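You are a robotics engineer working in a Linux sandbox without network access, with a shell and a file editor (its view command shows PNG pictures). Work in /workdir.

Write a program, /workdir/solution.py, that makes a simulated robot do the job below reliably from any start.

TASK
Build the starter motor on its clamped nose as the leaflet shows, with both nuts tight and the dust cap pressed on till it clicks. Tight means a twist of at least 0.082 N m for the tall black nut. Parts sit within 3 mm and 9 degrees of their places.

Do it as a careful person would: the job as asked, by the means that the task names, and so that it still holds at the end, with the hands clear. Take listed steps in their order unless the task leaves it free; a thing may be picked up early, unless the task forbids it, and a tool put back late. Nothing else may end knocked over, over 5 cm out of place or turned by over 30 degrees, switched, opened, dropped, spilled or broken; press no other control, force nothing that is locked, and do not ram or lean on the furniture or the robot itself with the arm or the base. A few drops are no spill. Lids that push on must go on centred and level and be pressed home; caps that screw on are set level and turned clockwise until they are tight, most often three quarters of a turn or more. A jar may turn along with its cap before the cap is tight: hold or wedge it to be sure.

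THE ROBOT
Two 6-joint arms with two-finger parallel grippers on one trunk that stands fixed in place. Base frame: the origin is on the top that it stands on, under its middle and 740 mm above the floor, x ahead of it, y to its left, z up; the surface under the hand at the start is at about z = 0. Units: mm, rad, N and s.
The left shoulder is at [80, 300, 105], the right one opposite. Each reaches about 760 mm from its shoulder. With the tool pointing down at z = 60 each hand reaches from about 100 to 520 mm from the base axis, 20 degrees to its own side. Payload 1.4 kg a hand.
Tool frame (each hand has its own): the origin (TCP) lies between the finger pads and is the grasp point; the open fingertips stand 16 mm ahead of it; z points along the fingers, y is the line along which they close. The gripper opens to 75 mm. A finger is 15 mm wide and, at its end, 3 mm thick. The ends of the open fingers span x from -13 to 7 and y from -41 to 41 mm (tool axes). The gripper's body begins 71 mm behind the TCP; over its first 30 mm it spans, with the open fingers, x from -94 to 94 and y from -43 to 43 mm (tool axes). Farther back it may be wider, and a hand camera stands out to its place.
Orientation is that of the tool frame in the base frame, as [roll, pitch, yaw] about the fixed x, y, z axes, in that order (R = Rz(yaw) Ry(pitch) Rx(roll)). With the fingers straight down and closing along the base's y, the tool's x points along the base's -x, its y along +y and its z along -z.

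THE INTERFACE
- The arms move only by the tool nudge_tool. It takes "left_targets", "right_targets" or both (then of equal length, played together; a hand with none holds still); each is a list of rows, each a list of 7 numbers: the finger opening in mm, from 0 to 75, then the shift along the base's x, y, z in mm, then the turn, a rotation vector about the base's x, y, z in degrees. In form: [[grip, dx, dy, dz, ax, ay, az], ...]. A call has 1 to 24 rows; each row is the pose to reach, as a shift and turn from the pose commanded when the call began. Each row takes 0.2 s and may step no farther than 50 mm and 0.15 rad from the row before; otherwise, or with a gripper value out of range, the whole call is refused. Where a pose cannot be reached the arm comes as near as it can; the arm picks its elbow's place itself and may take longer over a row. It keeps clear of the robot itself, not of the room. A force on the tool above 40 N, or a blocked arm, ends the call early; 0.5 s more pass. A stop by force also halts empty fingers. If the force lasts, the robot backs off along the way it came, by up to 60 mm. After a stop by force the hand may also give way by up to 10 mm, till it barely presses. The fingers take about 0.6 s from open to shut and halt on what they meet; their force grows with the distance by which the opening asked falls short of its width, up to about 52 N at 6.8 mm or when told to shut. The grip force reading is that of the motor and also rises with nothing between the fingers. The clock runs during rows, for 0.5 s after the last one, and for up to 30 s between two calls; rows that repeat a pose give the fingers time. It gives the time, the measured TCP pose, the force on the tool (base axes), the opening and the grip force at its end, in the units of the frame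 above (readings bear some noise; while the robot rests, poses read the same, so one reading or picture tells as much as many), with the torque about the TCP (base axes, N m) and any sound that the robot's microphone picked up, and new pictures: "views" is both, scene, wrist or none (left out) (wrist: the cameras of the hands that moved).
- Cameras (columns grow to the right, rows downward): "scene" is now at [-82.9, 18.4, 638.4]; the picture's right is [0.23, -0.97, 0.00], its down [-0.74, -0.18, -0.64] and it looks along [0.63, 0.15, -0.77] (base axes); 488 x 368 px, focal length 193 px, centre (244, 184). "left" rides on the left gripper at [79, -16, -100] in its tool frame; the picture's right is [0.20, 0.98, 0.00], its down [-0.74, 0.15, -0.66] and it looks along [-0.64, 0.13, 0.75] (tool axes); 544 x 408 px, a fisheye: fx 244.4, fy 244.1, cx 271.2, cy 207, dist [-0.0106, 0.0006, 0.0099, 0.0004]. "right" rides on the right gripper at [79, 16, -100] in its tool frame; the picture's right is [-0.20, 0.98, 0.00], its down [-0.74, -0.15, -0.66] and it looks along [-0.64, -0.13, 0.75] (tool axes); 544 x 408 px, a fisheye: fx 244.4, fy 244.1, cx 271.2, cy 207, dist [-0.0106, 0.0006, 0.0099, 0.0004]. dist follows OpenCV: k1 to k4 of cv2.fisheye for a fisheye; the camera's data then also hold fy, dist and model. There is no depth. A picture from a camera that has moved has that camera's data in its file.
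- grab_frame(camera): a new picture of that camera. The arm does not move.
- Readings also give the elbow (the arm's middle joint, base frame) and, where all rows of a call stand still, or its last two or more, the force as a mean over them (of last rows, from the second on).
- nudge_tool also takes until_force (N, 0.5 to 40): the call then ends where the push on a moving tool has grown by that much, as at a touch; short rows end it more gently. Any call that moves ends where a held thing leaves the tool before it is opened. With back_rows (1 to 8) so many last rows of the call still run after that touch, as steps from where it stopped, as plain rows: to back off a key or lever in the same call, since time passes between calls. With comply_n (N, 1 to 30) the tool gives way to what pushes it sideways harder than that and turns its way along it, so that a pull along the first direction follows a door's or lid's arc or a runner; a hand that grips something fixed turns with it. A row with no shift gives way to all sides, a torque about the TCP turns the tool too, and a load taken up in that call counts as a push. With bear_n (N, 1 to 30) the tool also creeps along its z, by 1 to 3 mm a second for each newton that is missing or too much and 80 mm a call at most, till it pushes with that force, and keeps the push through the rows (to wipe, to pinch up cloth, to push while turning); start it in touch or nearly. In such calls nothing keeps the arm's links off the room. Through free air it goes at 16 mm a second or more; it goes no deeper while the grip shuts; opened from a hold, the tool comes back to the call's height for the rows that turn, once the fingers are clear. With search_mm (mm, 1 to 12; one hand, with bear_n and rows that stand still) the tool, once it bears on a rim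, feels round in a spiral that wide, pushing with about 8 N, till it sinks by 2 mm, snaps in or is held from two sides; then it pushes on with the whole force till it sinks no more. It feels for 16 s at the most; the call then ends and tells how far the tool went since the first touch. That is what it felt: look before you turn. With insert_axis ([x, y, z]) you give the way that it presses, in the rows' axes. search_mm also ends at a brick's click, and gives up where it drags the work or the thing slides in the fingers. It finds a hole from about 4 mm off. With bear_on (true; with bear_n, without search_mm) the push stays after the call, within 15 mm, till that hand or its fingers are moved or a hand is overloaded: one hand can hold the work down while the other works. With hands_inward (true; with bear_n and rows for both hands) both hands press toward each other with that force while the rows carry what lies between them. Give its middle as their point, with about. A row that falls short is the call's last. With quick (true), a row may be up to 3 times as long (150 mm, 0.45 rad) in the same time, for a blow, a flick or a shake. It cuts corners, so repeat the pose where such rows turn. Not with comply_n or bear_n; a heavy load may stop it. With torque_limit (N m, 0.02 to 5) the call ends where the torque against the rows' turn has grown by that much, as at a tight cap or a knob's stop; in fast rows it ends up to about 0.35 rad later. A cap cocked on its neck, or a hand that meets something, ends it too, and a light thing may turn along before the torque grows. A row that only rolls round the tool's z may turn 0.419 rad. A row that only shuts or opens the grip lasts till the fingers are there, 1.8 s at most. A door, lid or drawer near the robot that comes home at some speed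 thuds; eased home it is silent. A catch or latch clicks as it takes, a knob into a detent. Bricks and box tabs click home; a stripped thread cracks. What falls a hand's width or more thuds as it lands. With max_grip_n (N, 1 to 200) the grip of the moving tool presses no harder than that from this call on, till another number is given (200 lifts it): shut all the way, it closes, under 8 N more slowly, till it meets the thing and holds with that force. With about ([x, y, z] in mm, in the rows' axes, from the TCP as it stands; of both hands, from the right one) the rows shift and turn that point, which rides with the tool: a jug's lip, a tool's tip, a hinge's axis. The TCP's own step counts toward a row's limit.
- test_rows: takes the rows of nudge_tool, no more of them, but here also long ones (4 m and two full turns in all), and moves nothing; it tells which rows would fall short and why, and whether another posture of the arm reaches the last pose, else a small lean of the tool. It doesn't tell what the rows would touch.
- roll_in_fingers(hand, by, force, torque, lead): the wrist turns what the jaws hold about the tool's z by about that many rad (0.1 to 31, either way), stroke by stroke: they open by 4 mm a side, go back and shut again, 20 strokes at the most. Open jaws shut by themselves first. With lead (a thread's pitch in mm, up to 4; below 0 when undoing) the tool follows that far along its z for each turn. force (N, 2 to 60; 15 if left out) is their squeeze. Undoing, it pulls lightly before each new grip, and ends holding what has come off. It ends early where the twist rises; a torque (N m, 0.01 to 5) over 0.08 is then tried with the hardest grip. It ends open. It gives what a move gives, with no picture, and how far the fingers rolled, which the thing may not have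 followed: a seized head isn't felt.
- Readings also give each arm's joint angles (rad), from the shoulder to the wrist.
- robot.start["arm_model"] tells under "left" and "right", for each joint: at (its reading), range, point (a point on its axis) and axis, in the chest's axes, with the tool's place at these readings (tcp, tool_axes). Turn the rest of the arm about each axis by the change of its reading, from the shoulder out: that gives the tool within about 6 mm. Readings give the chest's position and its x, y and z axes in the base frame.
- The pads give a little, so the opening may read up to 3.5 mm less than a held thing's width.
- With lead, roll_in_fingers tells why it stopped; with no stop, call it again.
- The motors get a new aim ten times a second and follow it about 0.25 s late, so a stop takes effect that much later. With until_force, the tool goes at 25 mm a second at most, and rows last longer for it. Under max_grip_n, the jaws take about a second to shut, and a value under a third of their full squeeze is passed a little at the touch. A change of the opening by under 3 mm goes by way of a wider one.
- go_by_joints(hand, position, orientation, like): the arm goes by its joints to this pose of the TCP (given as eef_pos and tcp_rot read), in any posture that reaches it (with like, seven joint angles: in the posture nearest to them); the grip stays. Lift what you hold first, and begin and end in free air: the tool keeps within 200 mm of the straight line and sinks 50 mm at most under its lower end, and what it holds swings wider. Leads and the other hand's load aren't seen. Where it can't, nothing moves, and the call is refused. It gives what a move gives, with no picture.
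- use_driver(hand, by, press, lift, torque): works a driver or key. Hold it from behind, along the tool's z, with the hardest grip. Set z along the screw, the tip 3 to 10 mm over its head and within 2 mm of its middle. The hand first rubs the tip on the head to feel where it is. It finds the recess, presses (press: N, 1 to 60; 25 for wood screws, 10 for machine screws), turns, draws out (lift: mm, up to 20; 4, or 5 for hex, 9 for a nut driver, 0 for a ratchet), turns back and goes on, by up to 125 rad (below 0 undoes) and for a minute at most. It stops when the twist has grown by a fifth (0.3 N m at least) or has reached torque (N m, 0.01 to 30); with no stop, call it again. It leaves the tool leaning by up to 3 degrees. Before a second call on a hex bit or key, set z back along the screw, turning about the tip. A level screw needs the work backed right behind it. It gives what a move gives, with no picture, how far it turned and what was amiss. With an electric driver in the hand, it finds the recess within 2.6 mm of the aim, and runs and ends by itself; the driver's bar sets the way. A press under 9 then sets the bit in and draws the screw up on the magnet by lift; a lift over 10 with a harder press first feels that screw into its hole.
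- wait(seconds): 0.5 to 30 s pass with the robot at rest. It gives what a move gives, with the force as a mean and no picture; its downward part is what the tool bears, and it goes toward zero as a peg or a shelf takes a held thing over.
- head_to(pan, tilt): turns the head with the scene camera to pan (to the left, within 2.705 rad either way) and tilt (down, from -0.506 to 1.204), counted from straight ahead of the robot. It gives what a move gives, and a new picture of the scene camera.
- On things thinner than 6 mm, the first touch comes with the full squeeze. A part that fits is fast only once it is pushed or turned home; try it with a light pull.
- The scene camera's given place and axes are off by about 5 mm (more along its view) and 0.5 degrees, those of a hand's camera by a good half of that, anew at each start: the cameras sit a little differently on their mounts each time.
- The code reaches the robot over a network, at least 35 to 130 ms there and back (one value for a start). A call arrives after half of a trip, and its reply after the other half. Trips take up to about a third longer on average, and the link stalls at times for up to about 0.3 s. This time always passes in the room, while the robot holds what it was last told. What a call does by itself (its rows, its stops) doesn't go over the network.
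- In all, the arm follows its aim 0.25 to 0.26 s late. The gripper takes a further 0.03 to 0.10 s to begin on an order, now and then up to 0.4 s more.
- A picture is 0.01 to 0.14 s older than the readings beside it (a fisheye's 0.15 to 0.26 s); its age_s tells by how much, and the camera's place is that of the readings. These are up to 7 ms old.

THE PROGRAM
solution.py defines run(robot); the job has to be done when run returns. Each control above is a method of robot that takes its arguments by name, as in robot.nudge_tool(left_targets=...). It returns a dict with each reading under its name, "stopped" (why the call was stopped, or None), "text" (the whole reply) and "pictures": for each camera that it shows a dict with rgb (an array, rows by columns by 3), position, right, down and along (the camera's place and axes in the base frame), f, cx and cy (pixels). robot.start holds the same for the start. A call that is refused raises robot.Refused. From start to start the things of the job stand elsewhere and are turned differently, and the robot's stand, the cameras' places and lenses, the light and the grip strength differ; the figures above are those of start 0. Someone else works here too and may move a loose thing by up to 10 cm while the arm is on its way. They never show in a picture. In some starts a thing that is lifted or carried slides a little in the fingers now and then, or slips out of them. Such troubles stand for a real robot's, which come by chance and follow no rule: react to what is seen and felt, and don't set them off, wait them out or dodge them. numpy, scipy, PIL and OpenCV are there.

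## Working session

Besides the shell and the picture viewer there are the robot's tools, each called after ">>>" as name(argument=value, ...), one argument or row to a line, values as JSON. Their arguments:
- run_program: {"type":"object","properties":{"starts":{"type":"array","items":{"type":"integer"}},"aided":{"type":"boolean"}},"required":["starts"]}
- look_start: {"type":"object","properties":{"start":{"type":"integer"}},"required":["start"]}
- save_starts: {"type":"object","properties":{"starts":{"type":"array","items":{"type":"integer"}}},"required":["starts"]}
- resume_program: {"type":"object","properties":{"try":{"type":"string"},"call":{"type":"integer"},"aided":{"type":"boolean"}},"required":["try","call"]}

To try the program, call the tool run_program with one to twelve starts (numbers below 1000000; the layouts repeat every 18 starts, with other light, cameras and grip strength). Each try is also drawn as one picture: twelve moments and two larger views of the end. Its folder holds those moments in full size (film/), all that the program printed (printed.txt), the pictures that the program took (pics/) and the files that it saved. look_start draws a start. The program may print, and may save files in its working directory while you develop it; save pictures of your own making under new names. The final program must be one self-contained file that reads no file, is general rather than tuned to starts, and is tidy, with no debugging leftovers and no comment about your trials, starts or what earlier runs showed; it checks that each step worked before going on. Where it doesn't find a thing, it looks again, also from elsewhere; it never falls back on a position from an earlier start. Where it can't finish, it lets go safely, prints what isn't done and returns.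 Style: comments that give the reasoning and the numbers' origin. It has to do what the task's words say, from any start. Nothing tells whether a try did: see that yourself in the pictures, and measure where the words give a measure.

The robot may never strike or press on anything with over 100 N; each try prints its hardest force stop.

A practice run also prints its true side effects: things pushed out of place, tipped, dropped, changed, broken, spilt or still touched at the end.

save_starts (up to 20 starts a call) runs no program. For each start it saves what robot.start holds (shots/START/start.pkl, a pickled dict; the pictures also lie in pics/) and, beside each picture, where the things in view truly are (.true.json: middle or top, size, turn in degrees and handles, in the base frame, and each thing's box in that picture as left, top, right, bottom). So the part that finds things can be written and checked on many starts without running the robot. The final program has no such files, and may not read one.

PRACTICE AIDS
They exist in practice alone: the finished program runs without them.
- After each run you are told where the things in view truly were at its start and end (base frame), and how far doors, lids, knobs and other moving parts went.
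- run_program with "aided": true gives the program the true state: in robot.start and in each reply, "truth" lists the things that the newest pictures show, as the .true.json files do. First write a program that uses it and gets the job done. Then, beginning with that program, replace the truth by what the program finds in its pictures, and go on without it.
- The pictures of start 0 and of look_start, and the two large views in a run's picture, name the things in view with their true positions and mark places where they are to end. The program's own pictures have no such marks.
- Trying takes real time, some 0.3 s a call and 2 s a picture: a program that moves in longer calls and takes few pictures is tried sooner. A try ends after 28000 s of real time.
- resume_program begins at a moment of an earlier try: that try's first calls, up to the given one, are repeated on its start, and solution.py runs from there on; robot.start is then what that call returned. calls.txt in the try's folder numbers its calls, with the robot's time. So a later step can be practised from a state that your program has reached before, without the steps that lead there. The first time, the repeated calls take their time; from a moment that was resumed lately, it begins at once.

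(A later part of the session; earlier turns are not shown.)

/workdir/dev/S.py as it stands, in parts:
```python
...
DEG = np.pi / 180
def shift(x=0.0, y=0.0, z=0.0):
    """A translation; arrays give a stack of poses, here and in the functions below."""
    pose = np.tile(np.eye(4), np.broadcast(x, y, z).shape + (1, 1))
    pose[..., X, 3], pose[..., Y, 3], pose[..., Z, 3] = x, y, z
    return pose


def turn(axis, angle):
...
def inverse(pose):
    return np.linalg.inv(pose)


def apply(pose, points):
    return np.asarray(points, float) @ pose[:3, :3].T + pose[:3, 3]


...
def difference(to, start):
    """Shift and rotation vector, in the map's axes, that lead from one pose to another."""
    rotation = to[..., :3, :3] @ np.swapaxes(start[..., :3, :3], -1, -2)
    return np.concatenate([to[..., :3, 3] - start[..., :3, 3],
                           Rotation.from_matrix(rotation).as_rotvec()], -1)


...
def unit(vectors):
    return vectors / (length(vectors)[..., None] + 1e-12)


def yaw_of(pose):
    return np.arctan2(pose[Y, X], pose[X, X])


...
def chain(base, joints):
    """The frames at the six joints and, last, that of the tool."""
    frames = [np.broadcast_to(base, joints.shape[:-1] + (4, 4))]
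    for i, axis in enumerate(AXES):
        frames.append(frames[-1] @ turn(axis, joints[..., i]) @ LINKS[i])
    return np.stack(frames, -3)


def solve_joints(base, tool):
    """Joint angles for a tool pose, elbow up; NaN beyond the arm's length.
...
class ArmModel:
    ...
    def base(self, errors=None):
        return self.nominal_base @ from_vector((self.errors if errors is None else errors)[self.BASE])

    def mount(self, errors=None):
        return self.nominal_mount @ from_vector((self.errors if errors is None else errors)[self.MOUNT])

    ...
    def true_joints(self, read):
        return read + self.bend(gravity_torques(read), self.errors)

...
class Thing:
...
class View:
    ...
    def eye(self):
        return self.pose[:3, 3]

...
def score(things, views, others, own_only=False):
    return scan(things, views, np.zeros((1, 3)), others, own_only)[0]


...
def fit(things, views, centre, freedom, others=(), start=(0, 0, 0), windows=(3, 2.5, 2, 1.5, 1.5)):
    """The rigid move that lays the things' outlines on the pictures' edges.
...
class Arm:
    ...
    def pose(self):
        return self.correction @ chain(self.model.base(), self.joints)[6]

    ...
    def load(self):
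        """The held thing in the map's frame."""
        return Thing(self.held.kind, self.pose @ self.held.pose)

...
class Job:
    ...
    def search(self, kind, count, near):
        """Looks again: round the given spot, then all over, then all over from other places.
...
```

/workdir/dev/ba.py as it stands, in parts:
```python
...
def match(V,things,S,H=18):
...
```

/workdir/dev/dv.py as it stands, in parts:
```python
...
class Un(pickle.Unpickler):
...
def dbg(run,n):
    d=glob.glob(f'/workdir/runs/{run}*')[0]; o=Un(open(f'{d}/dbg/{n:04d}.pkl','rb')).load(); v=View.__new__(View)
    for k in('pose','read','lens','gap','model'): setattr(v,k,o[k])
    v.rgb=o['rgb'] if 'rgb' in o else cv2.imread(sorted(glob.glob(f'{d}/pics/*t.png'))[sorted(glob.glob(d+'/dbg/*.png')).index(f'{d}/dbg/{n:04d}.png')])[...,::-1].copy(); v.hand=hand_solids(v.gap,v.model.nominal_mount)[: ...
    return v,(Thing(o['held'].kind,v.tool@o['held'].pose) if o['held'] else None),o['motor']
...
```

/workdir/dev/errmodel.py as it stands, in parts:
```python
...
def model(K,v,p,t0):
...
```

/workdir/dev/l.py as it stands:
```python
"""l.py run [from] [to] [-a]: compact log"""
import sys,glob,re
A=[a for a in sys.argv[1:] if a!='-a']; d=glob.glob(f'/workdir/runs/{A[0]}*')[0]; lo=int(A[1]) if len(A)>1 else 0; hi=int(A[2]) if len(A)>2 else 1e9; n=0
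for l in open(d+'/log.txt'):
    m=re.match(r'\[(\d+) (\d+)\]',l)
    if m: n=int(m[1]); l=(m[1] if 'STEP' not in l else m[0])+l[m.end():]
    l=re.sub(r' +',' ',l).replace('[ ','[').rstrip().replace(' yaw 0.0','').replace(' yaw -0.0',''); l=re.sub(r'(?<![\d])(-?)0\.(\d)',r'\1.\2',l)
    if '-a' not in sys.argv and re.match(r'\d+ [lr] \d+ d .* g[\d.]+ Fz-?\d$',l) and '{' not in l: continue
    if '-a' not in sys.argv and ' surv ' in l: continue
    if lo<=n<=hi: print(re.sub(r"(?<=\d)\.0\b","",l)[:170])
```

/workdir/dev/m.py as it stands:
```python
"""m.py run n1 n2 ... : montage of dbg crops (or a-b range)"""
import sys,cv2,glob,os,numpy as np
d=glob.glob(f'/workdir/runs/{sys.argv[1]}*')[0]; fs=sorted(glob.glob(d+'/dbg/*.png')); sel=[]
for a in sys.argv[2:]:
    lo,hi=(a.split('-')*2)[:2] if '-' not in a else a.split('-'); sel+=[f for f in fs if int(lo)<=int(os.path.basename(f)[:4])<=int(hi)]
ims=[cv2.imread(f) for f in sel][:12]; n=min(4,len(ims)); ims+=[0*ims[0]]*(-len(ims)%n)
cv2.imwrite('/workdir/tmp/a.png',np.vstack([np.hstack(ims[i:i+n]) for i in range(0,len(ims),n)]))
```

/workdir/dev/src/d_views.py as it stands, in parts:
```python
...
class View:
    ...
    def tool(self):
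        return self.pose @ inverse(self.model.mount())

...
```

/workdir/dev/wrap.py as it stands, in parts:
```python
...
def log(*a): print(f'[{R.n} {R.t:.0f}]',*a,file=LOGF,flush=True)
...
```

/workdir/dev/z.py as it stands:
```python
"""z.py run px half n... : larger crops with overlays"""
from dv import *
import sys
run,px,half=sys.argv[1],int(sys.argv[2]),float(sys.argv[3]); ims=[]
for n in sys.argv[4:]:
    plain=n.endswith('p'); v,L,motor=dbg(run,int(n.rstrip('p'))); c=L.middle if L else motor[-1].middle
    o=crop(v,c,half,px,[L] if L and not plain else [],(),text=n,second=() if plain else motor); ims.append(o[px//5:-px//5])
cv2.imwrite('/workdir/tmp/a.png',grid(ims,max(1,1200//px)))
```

>>> run_program(
  starts=[127,129,131,132,134,135,139,140],
)

```text
start 127: the program ran to its end; ended at 1407 s after 1071 calls; force stops 0; side effects: none; picture: runs/039_start127/film.png
truly, at the start (base frame, mm): large black bearing middle [125.0, -66.0, 5.0], turned -37.0 degrees; green starter gasket middle [171.0, 252.0, 12.0], turned -88.0 degrees; starter armature middle [347.0, 213.0, 54.0], turned 93.0 degrees; black magnet can middle [416.0, 293.0, 25.0], turned -90.0 degrees; brown brush plate middle [159.0, 124.0, 5.0], turned 100.0 degrees; carbon brush middle [364.0, 123.0, 8.0], turned 154.0 degrees; carbon brush middle [366.0, -242.0, 8.0], turned -29.0 degrees; red thrust washer middle [274.0, -111.0, 15.0], turned -104.0 degrees; alloy end cover middle [372.0, -124.0, 14.0], turned -67.0 degrees; small blue bearing middle [366.0, -284.0, 5.0], turned 37.0 degrees; steel stud washer middle [263.0, -153.0, 15.0], turned -104.0 degrees; steel stud washer middle [253.0, -196.0, 15.0], turned -104.0 degrees; tall black nut middle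 [337.0, 33.0, 6.0], turned 157.0 degrees; tall black nut middle [528.0, -243.0, 6.0], turned 148.0 degrees; orange dust cap middle [94.0, -141.0, 7.0], turned 137.0 degrees; five-pole core middle [335.0, -426.0, 6.0], turned -76.0 degrees
truly, at the end (base frame, mm): green starter gasket middle [248.0, 30.0, 51.0], turned -90.0 degrees; black magnet can middle [248.0, 30.0, 77.0], turned 164.0 degrees; brown brush plate middle [248.0, 30.0, 106.0], turned 90.0 degrees; alloy end cover middle [249.0, 30.0, 118.0], turned -90.0 degrees; steel stud washer middle [249.0, -6.0, 129.0], turned -105.0 degrees; steel stud washer middle [249.0, 66.0, 129.0], turned -79.0 degrees; tall black nut middle [248.0, -6.0, 135.0], turned 63.0 degrees; tall black nut middle [248.0, 66.0, 135.0], turned -157.0 degrees; orange dust cap middle [249.0, 30.0, 135.0], turned 166.0 degrees; copper lighting coil middle [223.0, -395.0, 15.0], turned 177.0 degrees; copper lighting coil middle [163.0, -360.0, 15.0], turned 174.0 degrees; green charging coil middle [163.0, -430.0, 15.0], turned -177.0 degrees; green charging coil middle [223.0, -465.0, 15.0], turned -173.0 degrees; gasket rest middle [171.0, 252.0, 6.0], turned -88.0 degrees; five-pole core middle [335.0, -426.0, 6.0], turned -76.0 degrees; cream source coil middle [164.0, -500.0, 18.0], turned -176.0 degrees
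126 Trying again: the right arm fell short
1069 The motor is built.

start 129: the program ran to its end; ended at 1856 s after 1356 calls; force stops 0; side effects: none; picture: runs/039_start129/film.png
truly, at the start (base frame, mm): large black bearing middle [492.0, -8.0, 5.0], turned -117.0 degrees; green starter gasket middle [220.0, 289.0, 12.0], turned -110.0 degrees; starter armature middle [282.0, -57.0, 54.0], turned -28.0 degrees; black magnet can middle [194.0, 184.0, 25.0], turned 105.0 degrees; brown brush plate middle [396.0, 288.0, 5.0], turned -164.0 degrees; carbon brush middle [340.0, -281.0, 8.0], turned -113.0 degrees; carbon brush middle [281.0, -162.0, 8.0], turned 57.0 degrees; carbon brush middle [297.0, 110.0, 8.0], turned 111.0 degrees; red thrust washer middle [394.0, -89.0, 15.0], turned -123.0 degrees; alloy end cover middle [135.0, -51.0, 14.0], turned -51.0 degrees; small blue bearing middle [487.0, -92.0, 5.0], turned 79.0 degrees; steel stud washer middle [370.0, -127.0, 15.0], turned -123.0 degrees; steel stud washer middle [347.0, -164.0, 15.0], turned -123.0 degrees; tall black nut middle [500.0, 127.0, 6.0], turned 24.0 degrees; tall black nut middle [550.0, -218.0, 6.0], turned 106.0 degrees; orange dust cap middle [227.0, -158.0, 7.0], turned -86.0 degrees
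truly, at the end (base frame, mm): green starter gasket middle [348.0, 30.0, 51.0], turned 90.0 degrees; black magnet can middle [348.0, 29.0, 77.0], turned 89.0 degrees; brown brush plate middle [348.0, 30.0, 106.0], turned 90.0 degrees; alloy end cover middle [348.0, 30.0, 118.0], turned -90.0 degrees; steel stud washer middle [347.0, -6.0, 129.0], turned -112.0 degrees; steel stud washer middle [347.0, 66.0, 129.0], turned -110.0 degrees; tall black nut middle [348.0, 66.0, 135.0], turned -55.0 degrees; tall black nut middle [348.0, -6.0, 135.0], turned 26.0 degrees; orange dust cap middle [348.0, 30.0, 135.0], turned -56.0 degrees; copper lighting coil middle [263.0, -360.0, 15.0], turned 174.0 degrees; green charging coil middle [263.0, -430.0, 15.0], turned -177.0 degrees; gasket rest middle [220.0, 289.0, 6.0], turned -110.0 degrees; copper lighting coil middle [323.0, -395.0, 15.0], turned 177.0 degrees; cream source coil middle [264.0, -500.0, 18.0], turned -176.0 degrees; green charging coil middle [323.0, -465.0, 15.0], turned -173.0 degrees; armature holder middle [378.0, 185.0, 16.0], turned -90.0 degrees
84 Trying again: no hand can bring the large black bearing to its place
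271 Trying again: the large black bearing isn't where it was
299 Trying again: the large black bearing isn't where it was
405 Trying again: the large black bearing isn't where it was
534 ing again: stopped in row 7 (right hand): the held thing left the tool
1354 The motor is built.

start 131: the program ran to its end; ended at 1327 s after 1016 calls; force stops 0; side effects: none; picture: runs/039_start131/film.png
truly, at the start (base frame, mm): large black bearing middle [368.0, 293.0, 5.0], turned 115.0 degrees; green starter gasket middle [246.0, 288.0, 12.0], turned -93.0 degrees; starter armature middle [314.0, -25.0, 60.0], turned -164.0 degrees; black magnet can middle [478.0, -51.0, 25.0], turned -175.0 degrees; brown brush plate middle [145.0, 0.0, 5.0], turned -52.0 degrees; carbon brush middle [403.0, -94.0, 8.0], turned -135.0 degrees; red thrust washer middle [253.0, -100.0, 15.0], turned -75.0 degrees; alloy end cover middle [435.0, -174.0, 14.0], turned 151.0 degrees; small blue bearing middle [464.0, 55.0, 5.0], turned -95.0 degrees; steel stud washer middle [265.0, -143.0, 15.0], turned -75.0 degrees; steel stud washer middle [276.0, -185.0, 15.0], turned -75.0 degrees; tall black nut middle [472.0, -272.0, 6.0], turned -59.0 degrees; tall black nut middle [437.0, 130.0, 6.0], turned 51.0 degrees; orange dust cap middle [170.0, -186.0, 7.0], turned 171.0 degrees; armature holder middle [378.0, 185.0, 16.0], turned -90.0 degrees; copper lighting coil middle [323.0, -395.0, 15.0], turned 177.0 degrees
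truly, at the end (base frame, mm): green starter gasket middle [348.0, 31.0, 51.0], turned -90.0 degrees; black magnet can middle [348.0, 30.0, 77.0], turned -117.0 degrees; brown brush plate middle [349.0, 30.0, 106.0], turned -90.0 degrees; alloy end cover middle [349.0, 30.0, 118.0], turned -90.0 degrees; steel stud washer middle [349.0, 66.0, 129.0], turned -48.0 degrees; steel stud washer middle [349.0, -6.0, 129.0], turned -48.0 degrees; tall black nut middle [348.0, -6.0, 135.0], turned -119.0 degrees; tall black nut middle [348.0, 66.0, 135.0], turned 34.0 degrees; orange dust cap middle [349.0, 30.0, 135.0], turned 170.0 degrees; copper lighting coil middle [263.0, -360.0, 15.0], turned 174.0 degrees; green charging coil middle [263.0, -430.0, 15.0], turned -177.0 degrees; gasket rest middle [246.0, 288.0, 6.0], turned -93.0 degrees; copper lighting coil middle [323.0, -395.0, 15.0], turned 177.0 degrees; green charging coil middle [323.0, -465.0, 15.0], turned -173.0 degrees; cream source coil middle [264.0, -500.0, 18.0], turned -176.0 degrees; pegged washer holder middle [266.0, -143.0, 9.0], turned -75.0 degrees
1014 The motor is built.

start 132: the program ran to its end; ended at 1517 s after 1246 calls; force stops 0; side effects: none; picture: runs/039_start132/film.png
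truly, at the start (base frame, mm): large black bearing middle [433.0, -30.0, 5.0], turned 128.0 degrees; green starter gasket middle [310.0, 299.0, 12.0], turned -89.0 degrees; starter armature middle [265.0, 22.0, 54.0], turned 137.0 degrees; black magnet can middle [508.0, 319.0, 25.0], turned -65.0 degrees; brown brush plate middle [107.0, 148.0, 5.0], turned 35.0 degrees; carbon brush middle [415.0, -239.0, 8.0], turned 141.0 degrees; carbon brush middle [492.0, 74.0, 8.0], turned 64.0 degrees; carbon brush middle [360.0, 110.0, 8.0], turned 8.0 degrees; carbon brush middle [319.0, -270.0, 8.0], turned 104.0 degrees; red thrust washer middle [281.0, -102.0, 15.0], turned -117.0 degrees; alloy end cover middle [433.0, -144.0, 14.0], turned -150.0 degrees; small blue bearing middle [498.0, -315.0, 5.0], turned -30.0 degrees; steel stud washer middle [260.0, -141.0, 15.0], turned -117.0 degrees; steel stud washer middle [240.0, -180.0, 15.0], turned -117.0 degrees; tall black nut middle [431.0, 97.0, 6.0], turned 149.0 degrees; tall black nut middle [326.0, 120.0, 6.0], turned 128.0 degrees
truly, at the end (base frame, mm): green starter gasket middle [348.0, 30.0, 51.0], turned -89.0 degrees; starter armature middle [349.0, 30.0, 86.0], turned 149.0 degrees; black magnet can middle [348.0, 30.0, 77.0], turned -128.0 degrees; brown brush plate middle [349.0, 30.0, 106.0], turned -90.0 degrees; alloy end cover middle [349.0, 30.0, 118.0], turned -90.0 degrees; small blue bearing middle [349.0, 30.0, 132.0], turned 14.0 degrees; steel stud washer middle [349.0, -6.0, 129.0], turned -106.0 degrees; steel stud washer middle [349.0, 66.0, 129.0], turned -78.0 degrees; tall black nut middle [348.0, 66.0, 135.0], turned 146.0 degrees; tall black nut middle [348.0, -6.0, 135.0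], turned 106.0 degrees; orange dust cap middle [349.0, 30.0, 135.0], turned 131.0 degrees; copper lighting coil middle [263.0, -360.0, 15.0], turned 174.0 degrees; green charging coil middle [263.0, -430.0, 15.0], turned -177.0 degrees; copper lighting coil middle [323.0, -395.0, 15.0], turned 177.0 degrees; gasket rest middle [310.0, 299.0, 6.0], turned -89.0 degrees; green charging coil middle [323.0, -465.0, 15.0], turned -173.0 degrees
239 Trying again: the left arm fell short
532 Trying again: the carbon brush isn't where it was
1244 The motor is built.

start 134: the program ran to its end; ended at 1457 s after 1183 calls; force stops 0; side effects: none; picture: runs/039_start134/film.png
truly, at the start (base frame, mm): large black bearing middle [200.0, 485.0, 5.0], turned -14.0 degrees; green starter gasket middle [268.0, 558.0, 12.0], turned -90.0 degrees; starter armature middle [431.0, 170.0, 54.0], turned -50.0 degrees; black magnet can middle [108.0, 535.0, 25.0], turned 50.0 degrees; brown brush plate middle [198.0, 383.0, 5.0], turned -41.0 degrees; carbon brush middle [499.0, 41.0, 8.0], turned 136.0 degrees; carbon brush middle [464.0, 309.0, 8.0], turned 2.0 degrees; carbon brush middle [274.0, 383.0, 8.0], turned 159.0 degrees; red thrust washer middle [352.0, 127.0, 15.0], turned -94.0 degrees; alloy end cover middle [125.0, 163.0, 14.0], turned 65.0 degrees; small blue bearing middle [420.0, 89.0, 5.0], turned 54.0 degrees; steel stud washer middle [350.0, 83.0, 15.0], turned -94.0 degrees; steel stud washer middle [347.0, 39.0, 15.0], turned -94.0 degrees; tall black nut middle [285.0, 480.0, 6.0], turned 51.0 degrees; tall black nut middle [452.0, 21.0, 6.0], turned 138.0 degrees; orange dust cap middle [322.0, 193.0, 7.0], turned 112.0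 degrees
truly, at the end (base frame, mm): green starter gasket middle [348.0, 330.0, 51.0], turned -90.0 degrees; black magnet can middle [349.0, 330.0, 77.0], turned 33.0 degrees; brown brush plate middle [349.0, 330.0, 106.0], turned -90.0 degrees; alloy end cover middle [348.0, 330.0, 118.0], turned -90.0 degrees; steel stud washer middle [349.0, 366.0, 129.0], turned -8.0 degrees; steel stud washer middle [348.0, 294.0, 129.0], turned -7.0 degrees; tall black nut middle [348.0, 366.0, 135.0], turned 34.0 degrees; tall black nut middle [348.0, 294.0, 135.0], turned 58.0 degrees; orange dust cap middle [348.0, 330.0, 135.0], turned 141.0 degrees; cream source coil middle [264.0, -200.0, 18.0], turned -176.0 degrees; green charging coil middle [323.0, -165.0, 15.0], turned -173.0 degrees; green charging coil middle [263.0, -130.0, 15.0], turned -177.0 degrees; armature holder middle [378.0, 485.0, 16.0], turned -90.0 degrees; slotted washer holder middle [273.0, -565.0, 7.0], turned -90.0 degrees; gasket rest middle [268.0, 558.0, 6.0], turned -90.0 degrees; drilled pin holder middle [363.0, -565.0, 9.0], turned -90.0 degrees
1181 The motor is built.

start 135: the program ran to its end; ended at 1530 s after 1131 calls; force stops 0; side effects: none; picture: runs/039_start135/film.png
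truly, at the start (base frame, mm): large black bearing middle [255.0, 177.0, 5.0], turned 150.0 degrees; green starter gasket middle [158.0, 158.0, 12.0], turned -103.0 degrees; starter armature middle [408.0, 39.0, 19.0], turned -49.0 degrees; black magnet can middle [555.0, 316.0, 25.0], turned 161.0 degrees; brown brush plate middle [495.0, -6.0, 5.0], turned -114.0 degrees; carbon brush middle [305.0, -190.0, 8.0], turned 153.0 degrees; carbon brush middle [373.0, -101.0, 8.0], turned 40.0 degrees; carbon brush middle [501.0, -183.0, 8.0], turned -16.0 degrees; carbon brush middle [256.0, -74.0, 8.0], turned 139.0 degrees; red thrust washer middle [412.0, -155.0, 15.0], turned -87.0 degrees; alloy end cover middle [149.0, 24.0, 14.0], turned -128.0 degrees; small blue bearing middle [498.0, -270.0, 5.0], turned 142.0 degrees; steel stud washer middle [414.0, -199.0, 15.0], turned -87.0 degrees; steel stud washer middle [417.0, -243.0, 15.0], turned -87.0 degrees; tall black nut middle [303.0, -116.0, 6.0], turned -72.0 degrees; tall black nut middle [307.0, -255.0, 6.0], turned 69.0 degrees
truly, at the end (base frame, mm): green starter gasket middle [348.0, 30.0, 51.0], turned -91.0 degrees; starter armature middle [348.0, 30.0, 86.0], turned -74.0 degrees; black magnet can middle [348.0, 31.0, 77.0], turned 101.0 degrees; brown brush plate middle [348.0, 30.0, 106.0], turned -90.0 degrees; alloy end cover middle [349.0, 30.0, 118.0], turned -90.0 degrees; small blue bearing middle [348.0, 30.0, 132.0], turned -174.0 degrees; steel stud washer middle [349.0, 66.0, 129.0], turned -60.0 degrees; steel stud washer middle [349.0, -6.0, 129.0], turned -104.0 degrees; tall black nut middle [348.0, 66.0, 135.0], turned -94.0 degrees; tall black nut middle [348.0, -6.0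, 135.0], turned -5.0 degrees; orange dust cap middle [349.0, 30.0, 135.0], turned 111.0 degrees; copper lighting coil middle [263.0, -360.0, 15.0], turned 174.0 degrees; green charging coil middle [263.0, -430.0, 15.0], turned -177.0 degrees; copper lighting coil middle [323.0, -395.0, 15.0], turned 177.0 degrees; green charging coil middle [323.0, -465.0, 15.0], turned -173.0 degrees; cream source coil middle [264.0, -500.0, 18.0], turned -176.0 degrees
1129 The motor is built.

start 139: the program ran to its end; ended at 1320 s after 1149 calls; force stops 0; side effects: none; picture: runs/039_start139/film.png
truly, at the start (base frame, mm): large black bearing middle [249.0, 48.0, 5.0], turned 40.0 degrees; green starter gasket middle [272.0, 253.0, 12.0], turned -111.0 degrees; starter armature middle [402.0, 305.0, 54.0], turned 18.0 degrees; black magnet can middle [531.0, 361.0, 25.0], turned 134.0 degrees; brown brush plate middle [457.0, 17.0, 5.0], turned 96.0 degrees; carbon brush middle [313.0, 137.0, 8.0], turned -163.0 degrees; carbon brush middle [384.0, -311.0, 8.0], turned -55.0 degrees; carbon brush middle [292.0, -55.0, 8.0], turned -151.0 degrees; carbon brush middle [332.0, -120.0, 8.0], turned -149.0 degrees; alloy end cover middle [436.0, -103.0, 14.0], turned -76.0 degrees; small blue bearing middle [175.0, -324.0, 5.0], turned 112.0 degrees; tall black nut middle [334.0, -233.0, 6.0], turned 92.0 degrees; orange dust cap middle [397.0, -193.0, 7.0], turned 122.0 degrees; armature holder middle [378.0, 185.0, 16.0], turned -90.0 degrees; copper lighting coil middle [323.0, -395.0, 15.0], turned 177.0 degrees; five-pole core middle [435.0, -426.0, 6.0], turned -76.0 degrees
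truly, at the end (base frame, mm): green starter gasket middle [348.0, 30.0, 51.0], turned 89.0 degrees; black magnet can middle [348.0, 30.0, 77.0], turned 74.0 degrees; brown brush plate middle [349.0, 30.0, 107.0], turned 90.0 degrees; alloy end cover middle [348.0, 30.0, 119.0], turned -90.0 degrees; small blue bearing middle [348.0, 30.0, 133.0], turned -157.0 degrees; tall black nut middle [334.0, -233.0, 6.0], turned 92.0 degrees; orange dust cap middle [397.0, -193.0, 7.0], turned 122.0 degrees; copper lighting coil middle [263.0, -360.0, 15.0], turned 174.0 degrees; green charging coil middle [263.0, -430.0, 15.0], turned -177.0 degrees; copper lighting coil middle [323.0, -395.0, 15.0], turned 177.0 degrees; gasket rest middle [272.0, 253.0, 6.0], turned -111.0 degrees; cream source coil middle [264.0, -500.0, 18.0], turned -176.0 degrees; green charging coil middle [323.0, -465.0, 15.0], turned -173.0 degrees; pegged washer holder middle [209.0, -166.0, 9.0], turned -104.0 degrees; armature holder middle [378.0, 185.0, 16.0], turned -90.0 degrees; five-pole core middle [435.0, -426.0, 6.0], turned -76.0 degrees
530 Trying again: no hand can bring the small blue bearing to its place
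562 Trying again: no hand can bring the small blue bearing to its place
600 Trying again: no hand can bring the small blue bearing to its place
633 Trying again: no hand can bring the small blue bearing to its place
845 Trying again: the steel stud washer won't go in
867 Trying again: the fingers missed the steel stud washer
875 Trying again: the steel stud washer isn't where it was
1147  tall black nut, tall black nut, orange dust cap, tightening the nuts.

start 140: the program ran to its end; ended at 1620 s after 1395 calls; force stops 0; side effects: none; picture: runs/039_start140/film.png
truly, at the start (base frame, mm): large black bearing middle [425.0, 105.0, 5.0], turned 134.0 degrees; green starter gasket middle [181.0, 295.0, 12.0], turned -97.0 degrees; starter armature middle [384.0, 13.0, 54.0], turned 1.0 degrees; black magnet can middle [414.0, 260.0, 25.0], turned -164.0 degrees; brown brush plate middle [506.0, 347.0, 5.0], turned 91.0 degrees; carbon brush middle [359.0, 166.0, 8.0], turned 20.0 degrees; carbon brush middle [345.0, -48.0, 8.0], turned -117.0 degrees; carbon brush middle [415.0, -185.0, 8.0], turned -178.0 degrees; red thrust washer middle [300.0, -76.0, 15.0], turned -97.0 degrees; alloy end cover middle [422.0, -114.0, 14.0], turned -174.0 degrees; small blue bearing middle [184.0, -5.0, 5.0], turned -7.0 degrees; steel stud washer middle [294.0, -119.0, 15.0], turned -97.0 degrees; steel stud washer middle [289.0, -163.0, 15.0], turned -97.0 degrees; tall black nut middle [380.0, -179.0, 6.0], turned -172.0 degrees; orange dust cap middle [496.0, -256.0, 7.0], turned -164.0 degrees; five-pole core middle [385.0, -376.0, 6.0], turned -76.0 degrees
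truly, at the end (base frame, mm): green starter gasket middle [298.0, 80.0, 51.0], turned 91.0 degrees; starter armature middle [298.0, 80.0, 86.0], turned 28.0 degrees; black magnet can middle [299.0, 79.0, 77.0], turned 149.0 degrees; brown brush plate middle [299.0, 80.0, 106.0], turned 90.0 degrees; alloy end cover middle [298.0, 80.0, 118.0], turned -91.0 degrees; small blue bearing middle [299.0, 80.0, 132.0], turned -8.0 degrees; steel stud washer middle [299.0, 44.0, 129.0], turned -73.0 degrees; steel stud washer middle [299.0, 116.0, 129.0], turned -42.0 degrees; tall black nut middle [298.0, 116.0, 135.0], turned -98.0 degrees; tall black nut middle [298.0, 44.0, 135.0], turned 123.0 degrees; orange dust cap middle [298.0, 80.0, 135.0], turned -119.0 degrees; copper lighting coil middle [213.0, -310.0, 15.0], turned 174.0 degrees; green charging coil middle [213.0, -380.0, 15.0], turned -177.0 degrees; copper lighting coil middle [273.0, -345.0, 15.0], turned 177.0 degrees; green charging coil middle [273.0, -415.0, 15.0], turned -173.0 degrees; gasket rest middle [181.0, 295.0, 6.0], turned -97.0 degrees
131 Trying again: the left arm fell short
225 Trying again: the fingers missed the green starter gasket
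233 Trying again: the green starter gasket isn't where it was
566 Trying again: the carbon brush won't go in
1338 Trying again: the orange dust cap isn't where it was
1393 The motor is built.
```

```bash
cd /workdir/dev; export OMP_NUM_THREADS=1; python l.py 039_start139 490 900 | grep -v "BARRED" | cut -c1-90 | sed 's/line_up/lu/' | paste - - | cut -c1-170
```

```text
491 lu m1/38 [-.4 .5 23.3]	493 peck m.2/45 [-1.4 .5 15.3]
494 r 5 d [-.2 -.3 -14.7] 0 {'until_force': 9} g55.9 Fz-0	496 sink m1.2/46 [-1.1 .1 1.7]
499 g m.8/43	499 SEAT ok s42
[499 552] STEP 11 small blue bearing cpu 64	530 PRINT Trying again: no hand can bring the small blue bearing to its place
[530 552] STEP 11 small blue bearing cpu 68	558 find small blue bearing 7 [171 -326 4]
562 PRINT Trying again: no hand can bring the small blue bearing to its place	[562 600] STEP 11 small blue bearing cpu 72
591 find small blue bearing 7 [171 -326 4]	600 PRINT Trying again: no hand can bring the small blue bearing to its place
[600 646] STEP 11 small blue bearing cpu 77	629 find small blue bearing 7 [171 -326 4]
633 PRINT Trying again: no hand can bring the small blue bearing to its place	[633 693] STEP 11 small blue bearing cpu 80
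662 find small blue bearing 7 [171 -326 4]	668 plan 11 right cost 2.8 lean 24 RELAY [219 -63 4.5]
672 like [171 -325.8 4.5] [-.2 .3 .0] 0 L55 s55 p97	677 load [.3 -.4 .2] [.0 -.0 .0] s50
[684 764] STEP 11 small blue bearing cpu 86	688 plan 11 left cost .1 lean 25
692 like [218.2 -63.6 4.5] [-.8 -.6 .0] 0 L43 s43 p62	698 load [.8 .2 .2] [-.0 -.6 .0] s42
701 lu m1/40 [.6 1 26.1]	703 lu m1.5/41 [-1.3 -1 18.2]
705 lu m.5/44 [-.7 .4 15.9]	707 peck m.2/45 [-.4 .3 7.2]
709 sink m.1/43 [.1 .5 2]	712 g m.9/47
712 SEAT ok s47	[712 796] STEP 12 steel stud washer cpu 88
714 plan 12 left cost .3 lean 25	720 like [206.9 -169.4 15] [.2 -1.6 .0] 0 L52 s52 p91
725 load [1.2 .6 .3] [-.0 -.2 .0] s30	728 lu m.9/48 [.4 1.5 29.1]
730 lu m.8/44 [.4 .4 20.5]	730 load [.0 -.0 .0] [.0 -.1 -.0] s34 [.4 .3 20.6]
732 peck m.1/45 [.2 -.1 12]	734 sink m.1/45 [.0 -.2 7.9]
737 g m.3/45	737 SEAT ok s29
[737 822] STEP 13 steel stud washer cpu 91	739 plan 13 left cost .4 lean 32
745 like [195.6 -213.3 15] [.5 -3.2 .0] 0 L34 s34 p55	750 load [1 .3 .3] [.0 -.3 -.0] s40
753 lu m1.4/44 [2 .1 30]	755 lu m.4/45 [-1.7 -1 19.2]
757 lu m1.2/43 [-.0 -.4 22]	759 peck m.6/42 [.5 .4 14.1]
761 peck m.1/43 [.7 .5 14.1]	764 lu m1.4/44 [.8 1.4 28.9]
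766 lu m1/44 [.1 .2 19.6]	768 lu m.2/44 [.3 -.0 19.4]
770 peck m.9/42 [1.8 .1 15.1]	771 l 3 d [-.6 1.7 -2.1] 0 g16 Fz10
772 peck m.6/42 [2.1 .0 15]	775 lu m1.2/43 [-.4 -.3 27.5]
777 lu m.3/43 [-.4 -1.4 21.4]	779 peck m1/41 [-.1 -1.5 15.7]
780 l 3 d [.9 .7 -2.4] 0 g16 Fz10	781 peck m.8/41 [.1 -1.5 15.6]
784 lu m.8/43 [2 .5 27.2]	786 lu m.5/42 [.7 1.3 20.4]
788 lu m.5/42 [1.1 2.8 19.3]	790 lu m1.1/43 [1.3 2.8 18.5]
792 peck m1.1/42 [3 2.7 16.2]	795 lu m.7/44 [.1 -.9 27.8]
797 lu m.3/44 [-1.5 -1.3 21.7]	799 lu m.7/44 [-1.3 -1.3 20.4]
801 lu m.5/43 [-.3 -.8 20]	803 peck m.9/42 [.6 -.6 15.9]
804 l 3 d [.2 .1 -2.2] 0 g16 Fz10	805 peck m.9/42 [1.4 -.4 15.9] rot[-1.3 -.2 -.0]
808 lu m.7/44 [-3.2 -1.3 27.4]	810 lu m.7/41 [-4.4 -1.5 19.4]
812 lu m.2/41 [-4.4 .5 19.3]	814 lu m.8/43 [-3.9 .7 20.1]
816 peck m1.4/39 [-1.4 1 16]	819 lu m.6/43 [.5 -.2 28.8]
821 lu m.2/42 [-1.2 -.7 20.7]	823 lu m.0/43 [-.9 -.7 20.3]
825 lu m.4/43 [.4 -.5 19.6]	827 peck m.9/42 [2.7 -.5 15.9] rot[-1.2 -.3 .0]
830 lu m1.4/44 [-2.3 -1.1 27.2]	832 lu m.2/42 [-3.8 .5 20]
834 peck m.7/42 [-1.2 .9 16.1]	837 lu m2.1/44 [-1.1 .6 26.9]
839 lu m.2/43 [-2 -2.4 20.1]	841 lu m.2/42 [-1.3 -2.3 20.1]
843 peck m.7/43 [.6 -2.1 15.9]	844 l 3 d [2.2 .4 -2] 0 g15.6 Fz10
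845 peck m1.8/42 [1.1 -2.2 15.8]	845 PRINT Trying again: the steel stud washer won't go in
849 load [-.0 -.0 -.0] [.0 -.2 .0] s32	[853 929] STEP 13 steel stud washer cpu 103
857 plan 13 right cost .4 lean 25	861 like [269.7 19.7 1] [2.7 -1.3 .0] 0 L39 s39 p27
864 r 3 d [.2 .0 -4] 0 g28.9 Fz10	865 r 2 d [.0 .0 .0] 0 g7.6 Fz11
867 PRINT Trying again: the fingers missed the steel stud washer	[867 950] STEP 13 steel stud washer cpu 105
869 plan 13 right cost .5 lean 32	875 like [267.5 25.9 1] [-2.2 6.2 .0] 0 L19 s19 p0
875 PRINT Trying again: the steel stud washer isn't where it was	[875 958] STEP 13 steel stud washer cpu 106
```

```bash
cd /workdir/dev; export OMP_NUM_THREADS=1; rm -f ../tmp/a.png; python m.py 039_start139 732 745 750 757 759 761 770 803 849 861 875;  python l.py 039_start139 757 762 -a; python l.py 039_start139 846 867 -a; python l.py 039_start139 876 1200 | grep -v BARRED | head
```

```text
757 line_up m1.2/43 [-.0 -.4 22]
758 l 4 d [.5 .2 -9.3] 0 g16 Fz6
759 peck m.6/42 [.5 .4 14.1]
760 l 3 d [.1 .5 -1.9] 0 g16 Fz6
761 peck m.1/43 [.7 .5 14.1]
762 l 3 d [.8 -.2 7.4] 0 g16 Fz-2
846 l 5 d [-.3 -.4 10.8] 0 g15.6 Fz-2
848 l 18 d [-78.9 26.1 -109.6] 61 g15.6 Fz2
849 load [-.0 -.0 -.0] [.0 -.2 .0] s32
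850 l 5 d [-.5 -.4 -24.2] 0 g15.6 Fz2
851 l 4 d [.0 -.2 -7.4] 0 g15.6 Fz1
852 l 2 d [.0 .0 .0] 0 g28.9 Fz1
853 l 5 d [.3 .5 31.2] 0 g28.9 Fz-2
[853 929] STEP 13 steel stud washer cpu 103
855 l 19 d [-57 329.4 240.9] 24 g28.9 Fz3
857 plan 13 right cost .4 lean 25
858 r 2 d [.0 .0 .0] 0 g28.9 Fz-0
860 r 21 d [43.7 369.5 -240.4] 109 g28.9 Fz2
861 like [269.7 19.7 1] [2.7 -1.3 .0] 0 L39 s39 p27
862 r 4 d [2.9 -2.2 -21.2] 0 g28.9 Fz2
863 r 3 d [.8 .2 -10.7] 0 g28.9 Fz2
864 r 3 d [.2 .0 -4] 0 g28.9 Fz10
865 r 2 d [.0 .0 .0] 0 g7.6 Fz11
866 r 2 d [.0 .0 .0] 0 g28.5 Fz0
867 r 5 d [.2 -.2 34] 0 g28.5 Fz-2
867 PRINT Trying again: the fingers missed the steel stud washer
[867 950] STEP 13 steel stud washer cpu 105
903 find steel stud washer 7
967 find steel stud washer 26
993 find steel stud washer 7
1056 find steel stud washer 26
1084 find steel stud washer 7
1147 find steel stud washer 26
1147 PRINT Stopped, because the steel stud washer is nowhere to be seen. Not done: steel stud washer, tall black nut, tall black nut, orange dust cap, tightening the nuts
1149 END cpu 134
```

View /workdir/tmp/a.png

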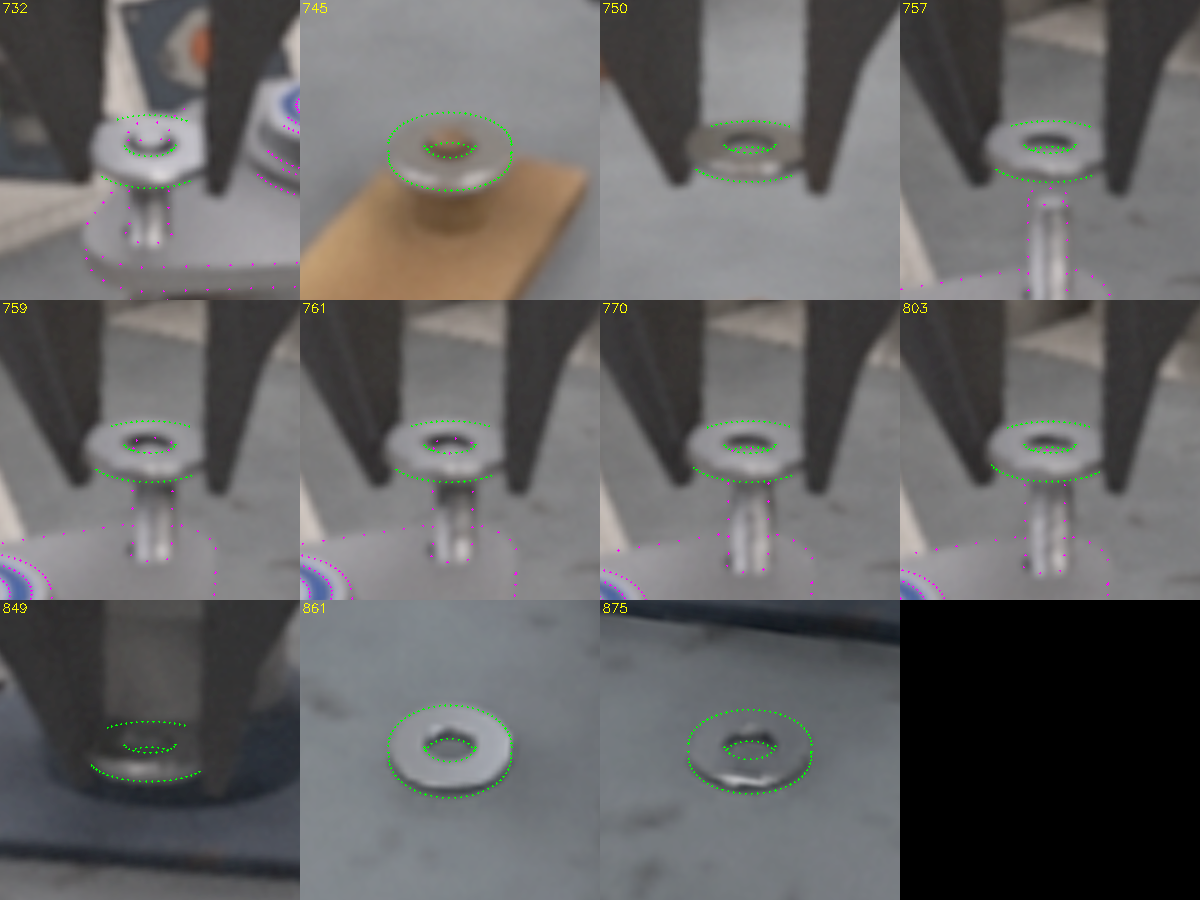

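```bash
cd /workdir/dev; export OMP_NUM_THREADS=1; cat > t8.py <<'E'
from dv import *
run='039_start139'
for n in (725,734,750,759,770,779,803,843):
    v,L,motor=dbg(run,n); ray=unit(L.middle-v.eye)
    sc=[]
    for d in (-8,-6,-4,-2,0,2,4):
        t=Thing(L.kind,shift(*ray*d)@L.pose); a=unit(np.cross(ray,[0,0,1.])); b=np.cross(ray,a)
        F=np.zeros((6,6)); F[:3,0]=a*.5; F[:3,1]=b*.5; F+=np.eye(6)*1e-4
        t.pose=fit([t],[v],t.middle,F)@t.pose; sc.append(round(100*score([t],[v],())))
    print(n,apply(inverse(v.tool),L.middle),'elev %.0f'%(np.arcsin(-ray[2])/DEG),sc,'corr',difference(v.tool,chain(v.model.base(),v.model.true_joints(solve_joints(v.model.nominal_base,v.read)))[6])[:3] if 0 else '')
E
python t8.py; rm -f ../tmp/a.png; python z.py 039_start139 400 14 759p 770p 792p 816p 827p 732p
```

```text
725 [-0.4  0.6 13.0] elev 29 [19, 23, 26, 29, 30, 30, 30] corr 
734 [-0.3  0.5 12.8] elev 29 [16, 17, 19, 21, 21, 21, 21] corr 
750 [-0.1  0.3 12.6] elev 22 [30, 32, 36, 37, 40, 41, 40] corr 
759 [-0.2  0.3 12.6] elev 22 [31, 31, 33, 33, 33, 33, 35] corr 
770 [ 1.5 -0.1 10.2] elev 23 [28, 30, 31, 31, 33, 33, 34] corr 
779 [ 2.6 -0.3  8.6] elev 22 [27, 29, 31, 31, 33, 33, 33] corr 
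803 [ 2.8 -0.4  8.2] elev 22 [28, 29, 30, 31, 31, 32, 32] corr 
843 [ 2.8 -0.4  8.3] elev 21 [30, 30, 31, 32, 32, 33, 33] corr 
```

View /workdir/tmp/a.png

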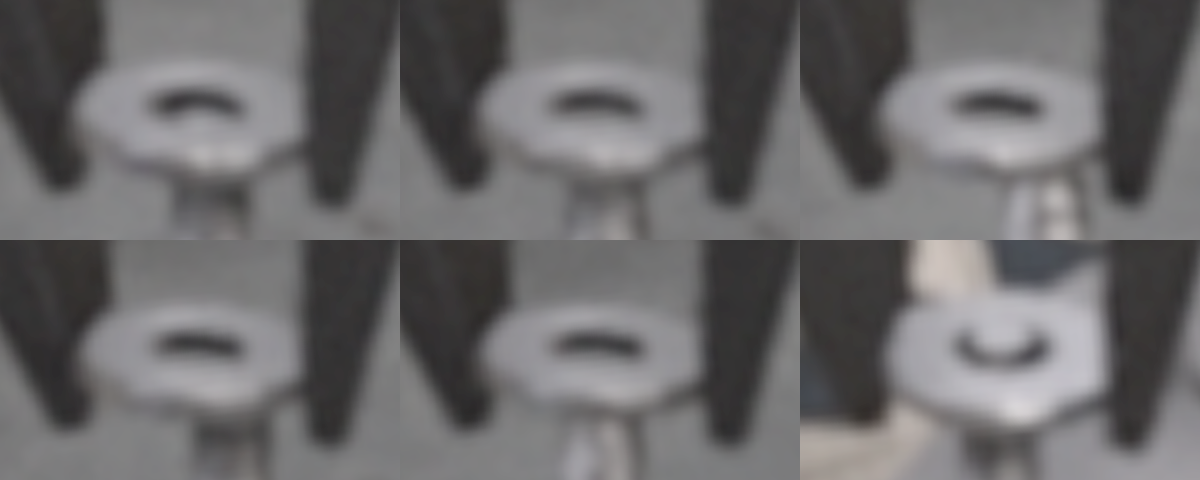

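```bash
cd /workdir/dev; export OMP_NUM_THREADS=1; cat > t9.py <<'E'
"""first pecks per kind: misses listed"""
import glob,re,sys,collections
P=collections.defaultdict(list); N=collections.Counter()
for d in sorted(sum((glob.glob('/workdir/runs/'+a+'*') for a in sys.argv[1:]),[])):
    cur=None; seq=[]
    def flush():
        if cur and seq:
            N[cur]+=1
            if len(seq)>1: P[cur].append(d.split('start')[1]+'/%s:'%lean+''.join(seq[:5])+('+%d'%(len(seq)-5) if len(seq)>5 else ''))
    last=''
    for l in open(d+'/log.txt'):
        m=re.search(r'STEP \d+ (.*) cpu',l)
        if m: flush(); cur=m[1]; seq=[]
        m=re.search(r' lean (\d+)',l)
        if m: lean=m[1]
        m=re.search(r' (peck|line_up|sink) \S+ (\[.*?\])',l)
        if m:
            if m[1]=='peck':
                if last=='peck': seq.pop()
                seq.append(re.sub(r'(?<!\d)0\.','.',re.sub(r' +',' ',m[2]).replace('[ ','[')))
            last=m[1]
    flush()
for k in N: print(k,N[k]-len(P[k]),'/',N[k],*(P[k] if 'brush'not in k or 'plate' in k else ''))
E
python t9.py 038 039
```

```text
large black bearing 13 / 17 120/13:[-1.1 .2 3.6][1.1 .0 8.4][-.8 -.1 2.9] 121/13:[1.0 1.7 6.8][-1.7 -1.2 5.7][-1.4 -.7 5.2][-.6 1.7 5.2][-.1 -.9 4.7]+2 122/13:[1.7 -.8 6.8][.2 .2 3.3][-1.2 .2 4.8][.4 1.0 6.7][-.1 .1 3.6]+4 125/13:[-.5 .1 3.0][2.3 -.9 8.2][-2.6 1.1 6.7][.8 .3 1.3]
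green starter gasket 10 / 15 124/25:[.3 1.0 94.3][-.7 -.4 87.8] 125/25:[1.6 -.3 93.7][-1.2 .5 89.4] 127/40:[-.4 -.4 94.1][1.0 -.2 94.0][-2.0 .1 90.6] 135/25:[.7 .5 94.3][-1.1 -.1 88.8] 140/18:[.5 -.3 95.0][-1.5 -.0 90.1]
starter armature 15 / 15
black magnet can 15 / 15
brown brush plate 8 / 15 120/25:[.9 .0 41.7][-1.1 .1 37.3] 122/32:[1.0 -.0 42.3][-1.4 -.8 36.5] 123/25:[.6 -.3 42.3][-.8 -.2 37.5] 124/25:[.4 .3 42.4][-1.0 -.4 39.3] 132/25:[1.0 -.5 41.8][-.9 .3 37.8] 135/25:[.4 -.8 42.3][-1.5 .6 38.4][-1.6 -.5 36.8] 139/25:[-1.1 -.2 37.4][-1.3 .4 36.7]
carbon brush 51 / 62
red thrust washer 10 / 15 125/25:[2.6 -.5 20.1][-2.3 .1 15.3] 127/25:[3.6 -.1 19.5][-1.8 -.4 15.5] 131/25:[1.7 .3 18.1][-.5 -1.1 15.1] 134/25:[3.5 1.6 18.9][2.1 -1.1 20.1][-.9 -.3 14.7] 135/25:[2.8 -.1 20.3][-1.7 .6 16.0]
alloy end cover 10 / 15 120/32:[1.4 .1 20.0][-.2 -.1 20.3][-1.9 .0 15.8] 121/25:[.9 -.4 20.4][-1.2 .6 16.2][-2.3 1.0 14.6] 129/25:[1.1 -.2 20.1][-.8 -.3 15.8] 135/25:[.4 -.4 20.2][.3 -.1 20.3][-1.7 -.5 20.8][.7 1.8 20.1][-1.6 .4 14.3] 140/25:[.8 -1.6 19.5][-.2 1.1 15.9]
small blue bearing 12 / 15 119/32:[3.3 .0 12.4][-1.8 .4 6.4] 127/25:[2.6 .6 12.4][-2.4 -.1 9.1] 132/25:[3.2 .4 11.9][-2.5 .5 8.3]
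steel stud washer 16 / 30 119/25:[.1 -.4 13.7][.3 .6 13.9] 119/32:[.1 .7 13.5][-.2 -.2 10.1] 120/32:[.0 -.7 15.1][1.2 .7 15.7][-1.4 .3 10.1] 123/25:[-.4 -.0 13.6][.3 -.3 12.9] 123/25:[-.8 -.4 13.9][-.2 .1 10.7] 124/25:[.3 -1.0 13.6][.1 1.5 15.6][-.4 -.8 11.6] 125/25:[-.2 -.7 16.1][-.1 1.1 16.2][-.4 -.7 15.8][.6 .6 16.0][.8 -.3 16.2]+3 127/25:[.7 .5 13.3][-.0 -.3 11.9] 131/25:[-.8 .2 13.7][.1 -.2 11.0] 131/25:[-1.0 -.3 13.2][-.4 -.6 14.0][-.5 -.7 11.0] 135/25:[1.1 .0 16.0][-2.0 -.4 11.6] 139/32:[.7 .5 14.1][2.1 .0 15.0][.1 -1.5 15.6][3.0 2.7 16.2][1.4 -.4 15.9]+4 140/32:[.2 .2 13.9][-.4 -.3 11.6] 140/32:[.6 .8 14.1][4.3 -.9 15.4][-1.7 -.2 11.4]
tall black nut 21 / 28 119/25:[1.1 .1 7.8][-2.2 -.3 4.0] 119/40:[3.6 1.5 7.8][2.4 .4 8.0][-3.3 -.1 3.0] 123/25:[-.9 .3 6.3][1.3 -.7 7.7][.4 -.2 7.8][.6 -.4 8.0][.5 .4 8.2]+1 127/25:[.9 -.2 7.8][-1.3 .3 4.7] 127/25:[1.3 .7 7.2][.0 -.6 7.9][-1.8 -.6 4.7] 132/25:[1.2 .7 7.3][.2 -.5 8.0][-1.9 -.7 4.2] 132/32:[1.8 .9 7.2][1.3 -1.0 7.8][-2.2 -1.5 3.7]
orange dust cap 7 / 7
```

```bash
cd /workdir/dev; export OMP_NUM_THREADS=1; cat > t10.py <<'E'
from dv import *
import sys,collections
P=collections.defaultdict(list)
def ld(d,n): return Un(open(f'{d}/dbg/{n:04d}.pkl','rb')).load()
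for d in sorted(sum((glob.glob('/workdir/runs/'+a+'*') for a in sys.argv[1:]),[])):
    first=None
    for l in open(d+'/log.txt'):
        if 'STEP' in l: first=None; pk=0
        m=re.match(r'\[(\d+) \d+\]\s+(peck|sink|SEAT ok|line_up)',l)
        if not m: continue
        n=int(m[1])
        if m[2]=='line_up' and first is None: hov=n
        if m[2]=='peck': first=first or n; lastp=n
        if m[2]=='sink': last=n
        if m[2]=='SEAT ok' and first:
            a=ld(d,first); row=[]
            for k in (hov,lastp,last):
                b=ld(d,k); tool=b['pose']@inverse(b['model'].mount()); H=turn(Z,yaw_of(tool)+np.pi)[:3,:3]
                row+=list(((tool@a['held'].pose-b['motor'][0].pose@b['step'].seat)[:3,3])@H)
            P[a['step'].kind.name].append(row+[lastp-first,a['side']=='left'])
for k,r in P.items():
    r=np.array(r); print('%-15s'%k[-14:],len(r),'hover',r[:,:2].mean(0),'peck',r[:,3:5].mean(0),r[:,3:5].std(0),'sink',r[:,6:9].mean(0),r[:,6:9].std(0))
for k in ('steel stud washer','red thrust washer','tall black nut'):
    r=np.array(P[k]); print(k,' '.join('%.1f%s'%(x[3],'*'*int(x[9]>2)) for x in r[np.argsort(r[:,3])]))
E
python t10.py 038 039; grep -n "def tool" -A3 src/d_views.py
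```

```text
 black bearing  15 hover [-0.4  0.1] peck [-0.8  0.1] [0.4 0.2] sink [-0.8  0.0  2.0] [0.4 0.2 0.7]
starter gasket  15 hover [-0.1  0.2] peck [-0.7 -0.1] [0.6 0.3] sink [-0.7 -0.2 30.7] [0.6 0.3 0.8]
arter armature  15 hover [-0.3 -0.1] peck [ 0.2 -0.2] [0.6 0.3] sink [ 0.4 -0.1 -0.6] [0.5 0.4 0.8]
ack magnet can  15 hover [ 0.0 -0.1] peck [ 0.0 -0.1] [0.8 0.7] sink [ 0.3 -0.1  1.0] [0.8 0.5 0.3]
wn brush plate  15 hover [-0.2 -0.2] peck [-1.0 -0.1] [0.7 0.4] sink [-0.7 -0.1  1.4] [0.6 0.4 0.4]
carbon brush    60 hover [-0.0 -0.1] peck [-0.2  0.0] [0.8 0.4] sink [0.1 0.0 0.6] [1.0 0.4 0.8]
 thrust washer  15 hover [-0.3 -0.0] peck [-0.3 -0.1] [1.2 0.5] sink [-0.7  0.1  7.7] [1.1 0.7 2.0]
lloy end cover  15 hover [-0.1 -0.2] peck [-0.7  0.4] [0.9 0.4] sink [-0.5  0.3  1.2] [0.8 0.3 0.5]
l blue bearing  15 hover [-0.4  0.2] peck [-0.6  0.1] [1.3 0.5] sink [-0.4  0.2  3.0] [1.5 0.7 1.5]
el stud washer  29 hover [-0.0 -0.1] peck [ 1.0 -0.1] [1.5 0.5] sink [1.1 0.0 7.1] [1.7 0.4 1.6]
tall black nut  28 hover [-0.1 -0.0] peck [-0.5 -0.1] [0.7 0.5] sink [-0.4 -0.1  0.1] [0.8 0.4 0.5]
range dust cap  7 hover [-0.0 -0.0] peck [-0.4 -0.4] [0.9 0.3] sink [-0.2 -0.1  1.9] [0.8 0.3 0.7]
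steel stud washer -2.0* -1.6* -0.6 -0.4 -0.3 -0.3 -0.1 0.0 0.1 0.2 0.2 0.2 0.3 0.3 0.5 0.7* 1.3 1.6* 1.8 2.0* 2.0 2.0* 2.5* 2.6* 3.2* 3.3* 3.3* 3.3* 3.6*
red thrust washer -2.4* -2.2* -1.3 -1.3 -1.1* -0.6 -0.4 -0.4 0.0 0.3 0.3 0.5* 1.2 1.2 2.0*
tall black nut -2.8* -2.0* -1.5 -1.0* -1.0 -1.0* -0.7 -0.7 -0.7 -0.6* -0.6 -0.6 -0.6* -0.5 -0.4 -0.4 -0.3 -0.2 -0.2 -0.2 -0.2 0.0 0.0 0.3 0.3 0.4 0.4 0.6*
70:    def tool(self):
71-        return self.pose @ inverse(self.model.mount())
72-
73-    def project(self, points):
```

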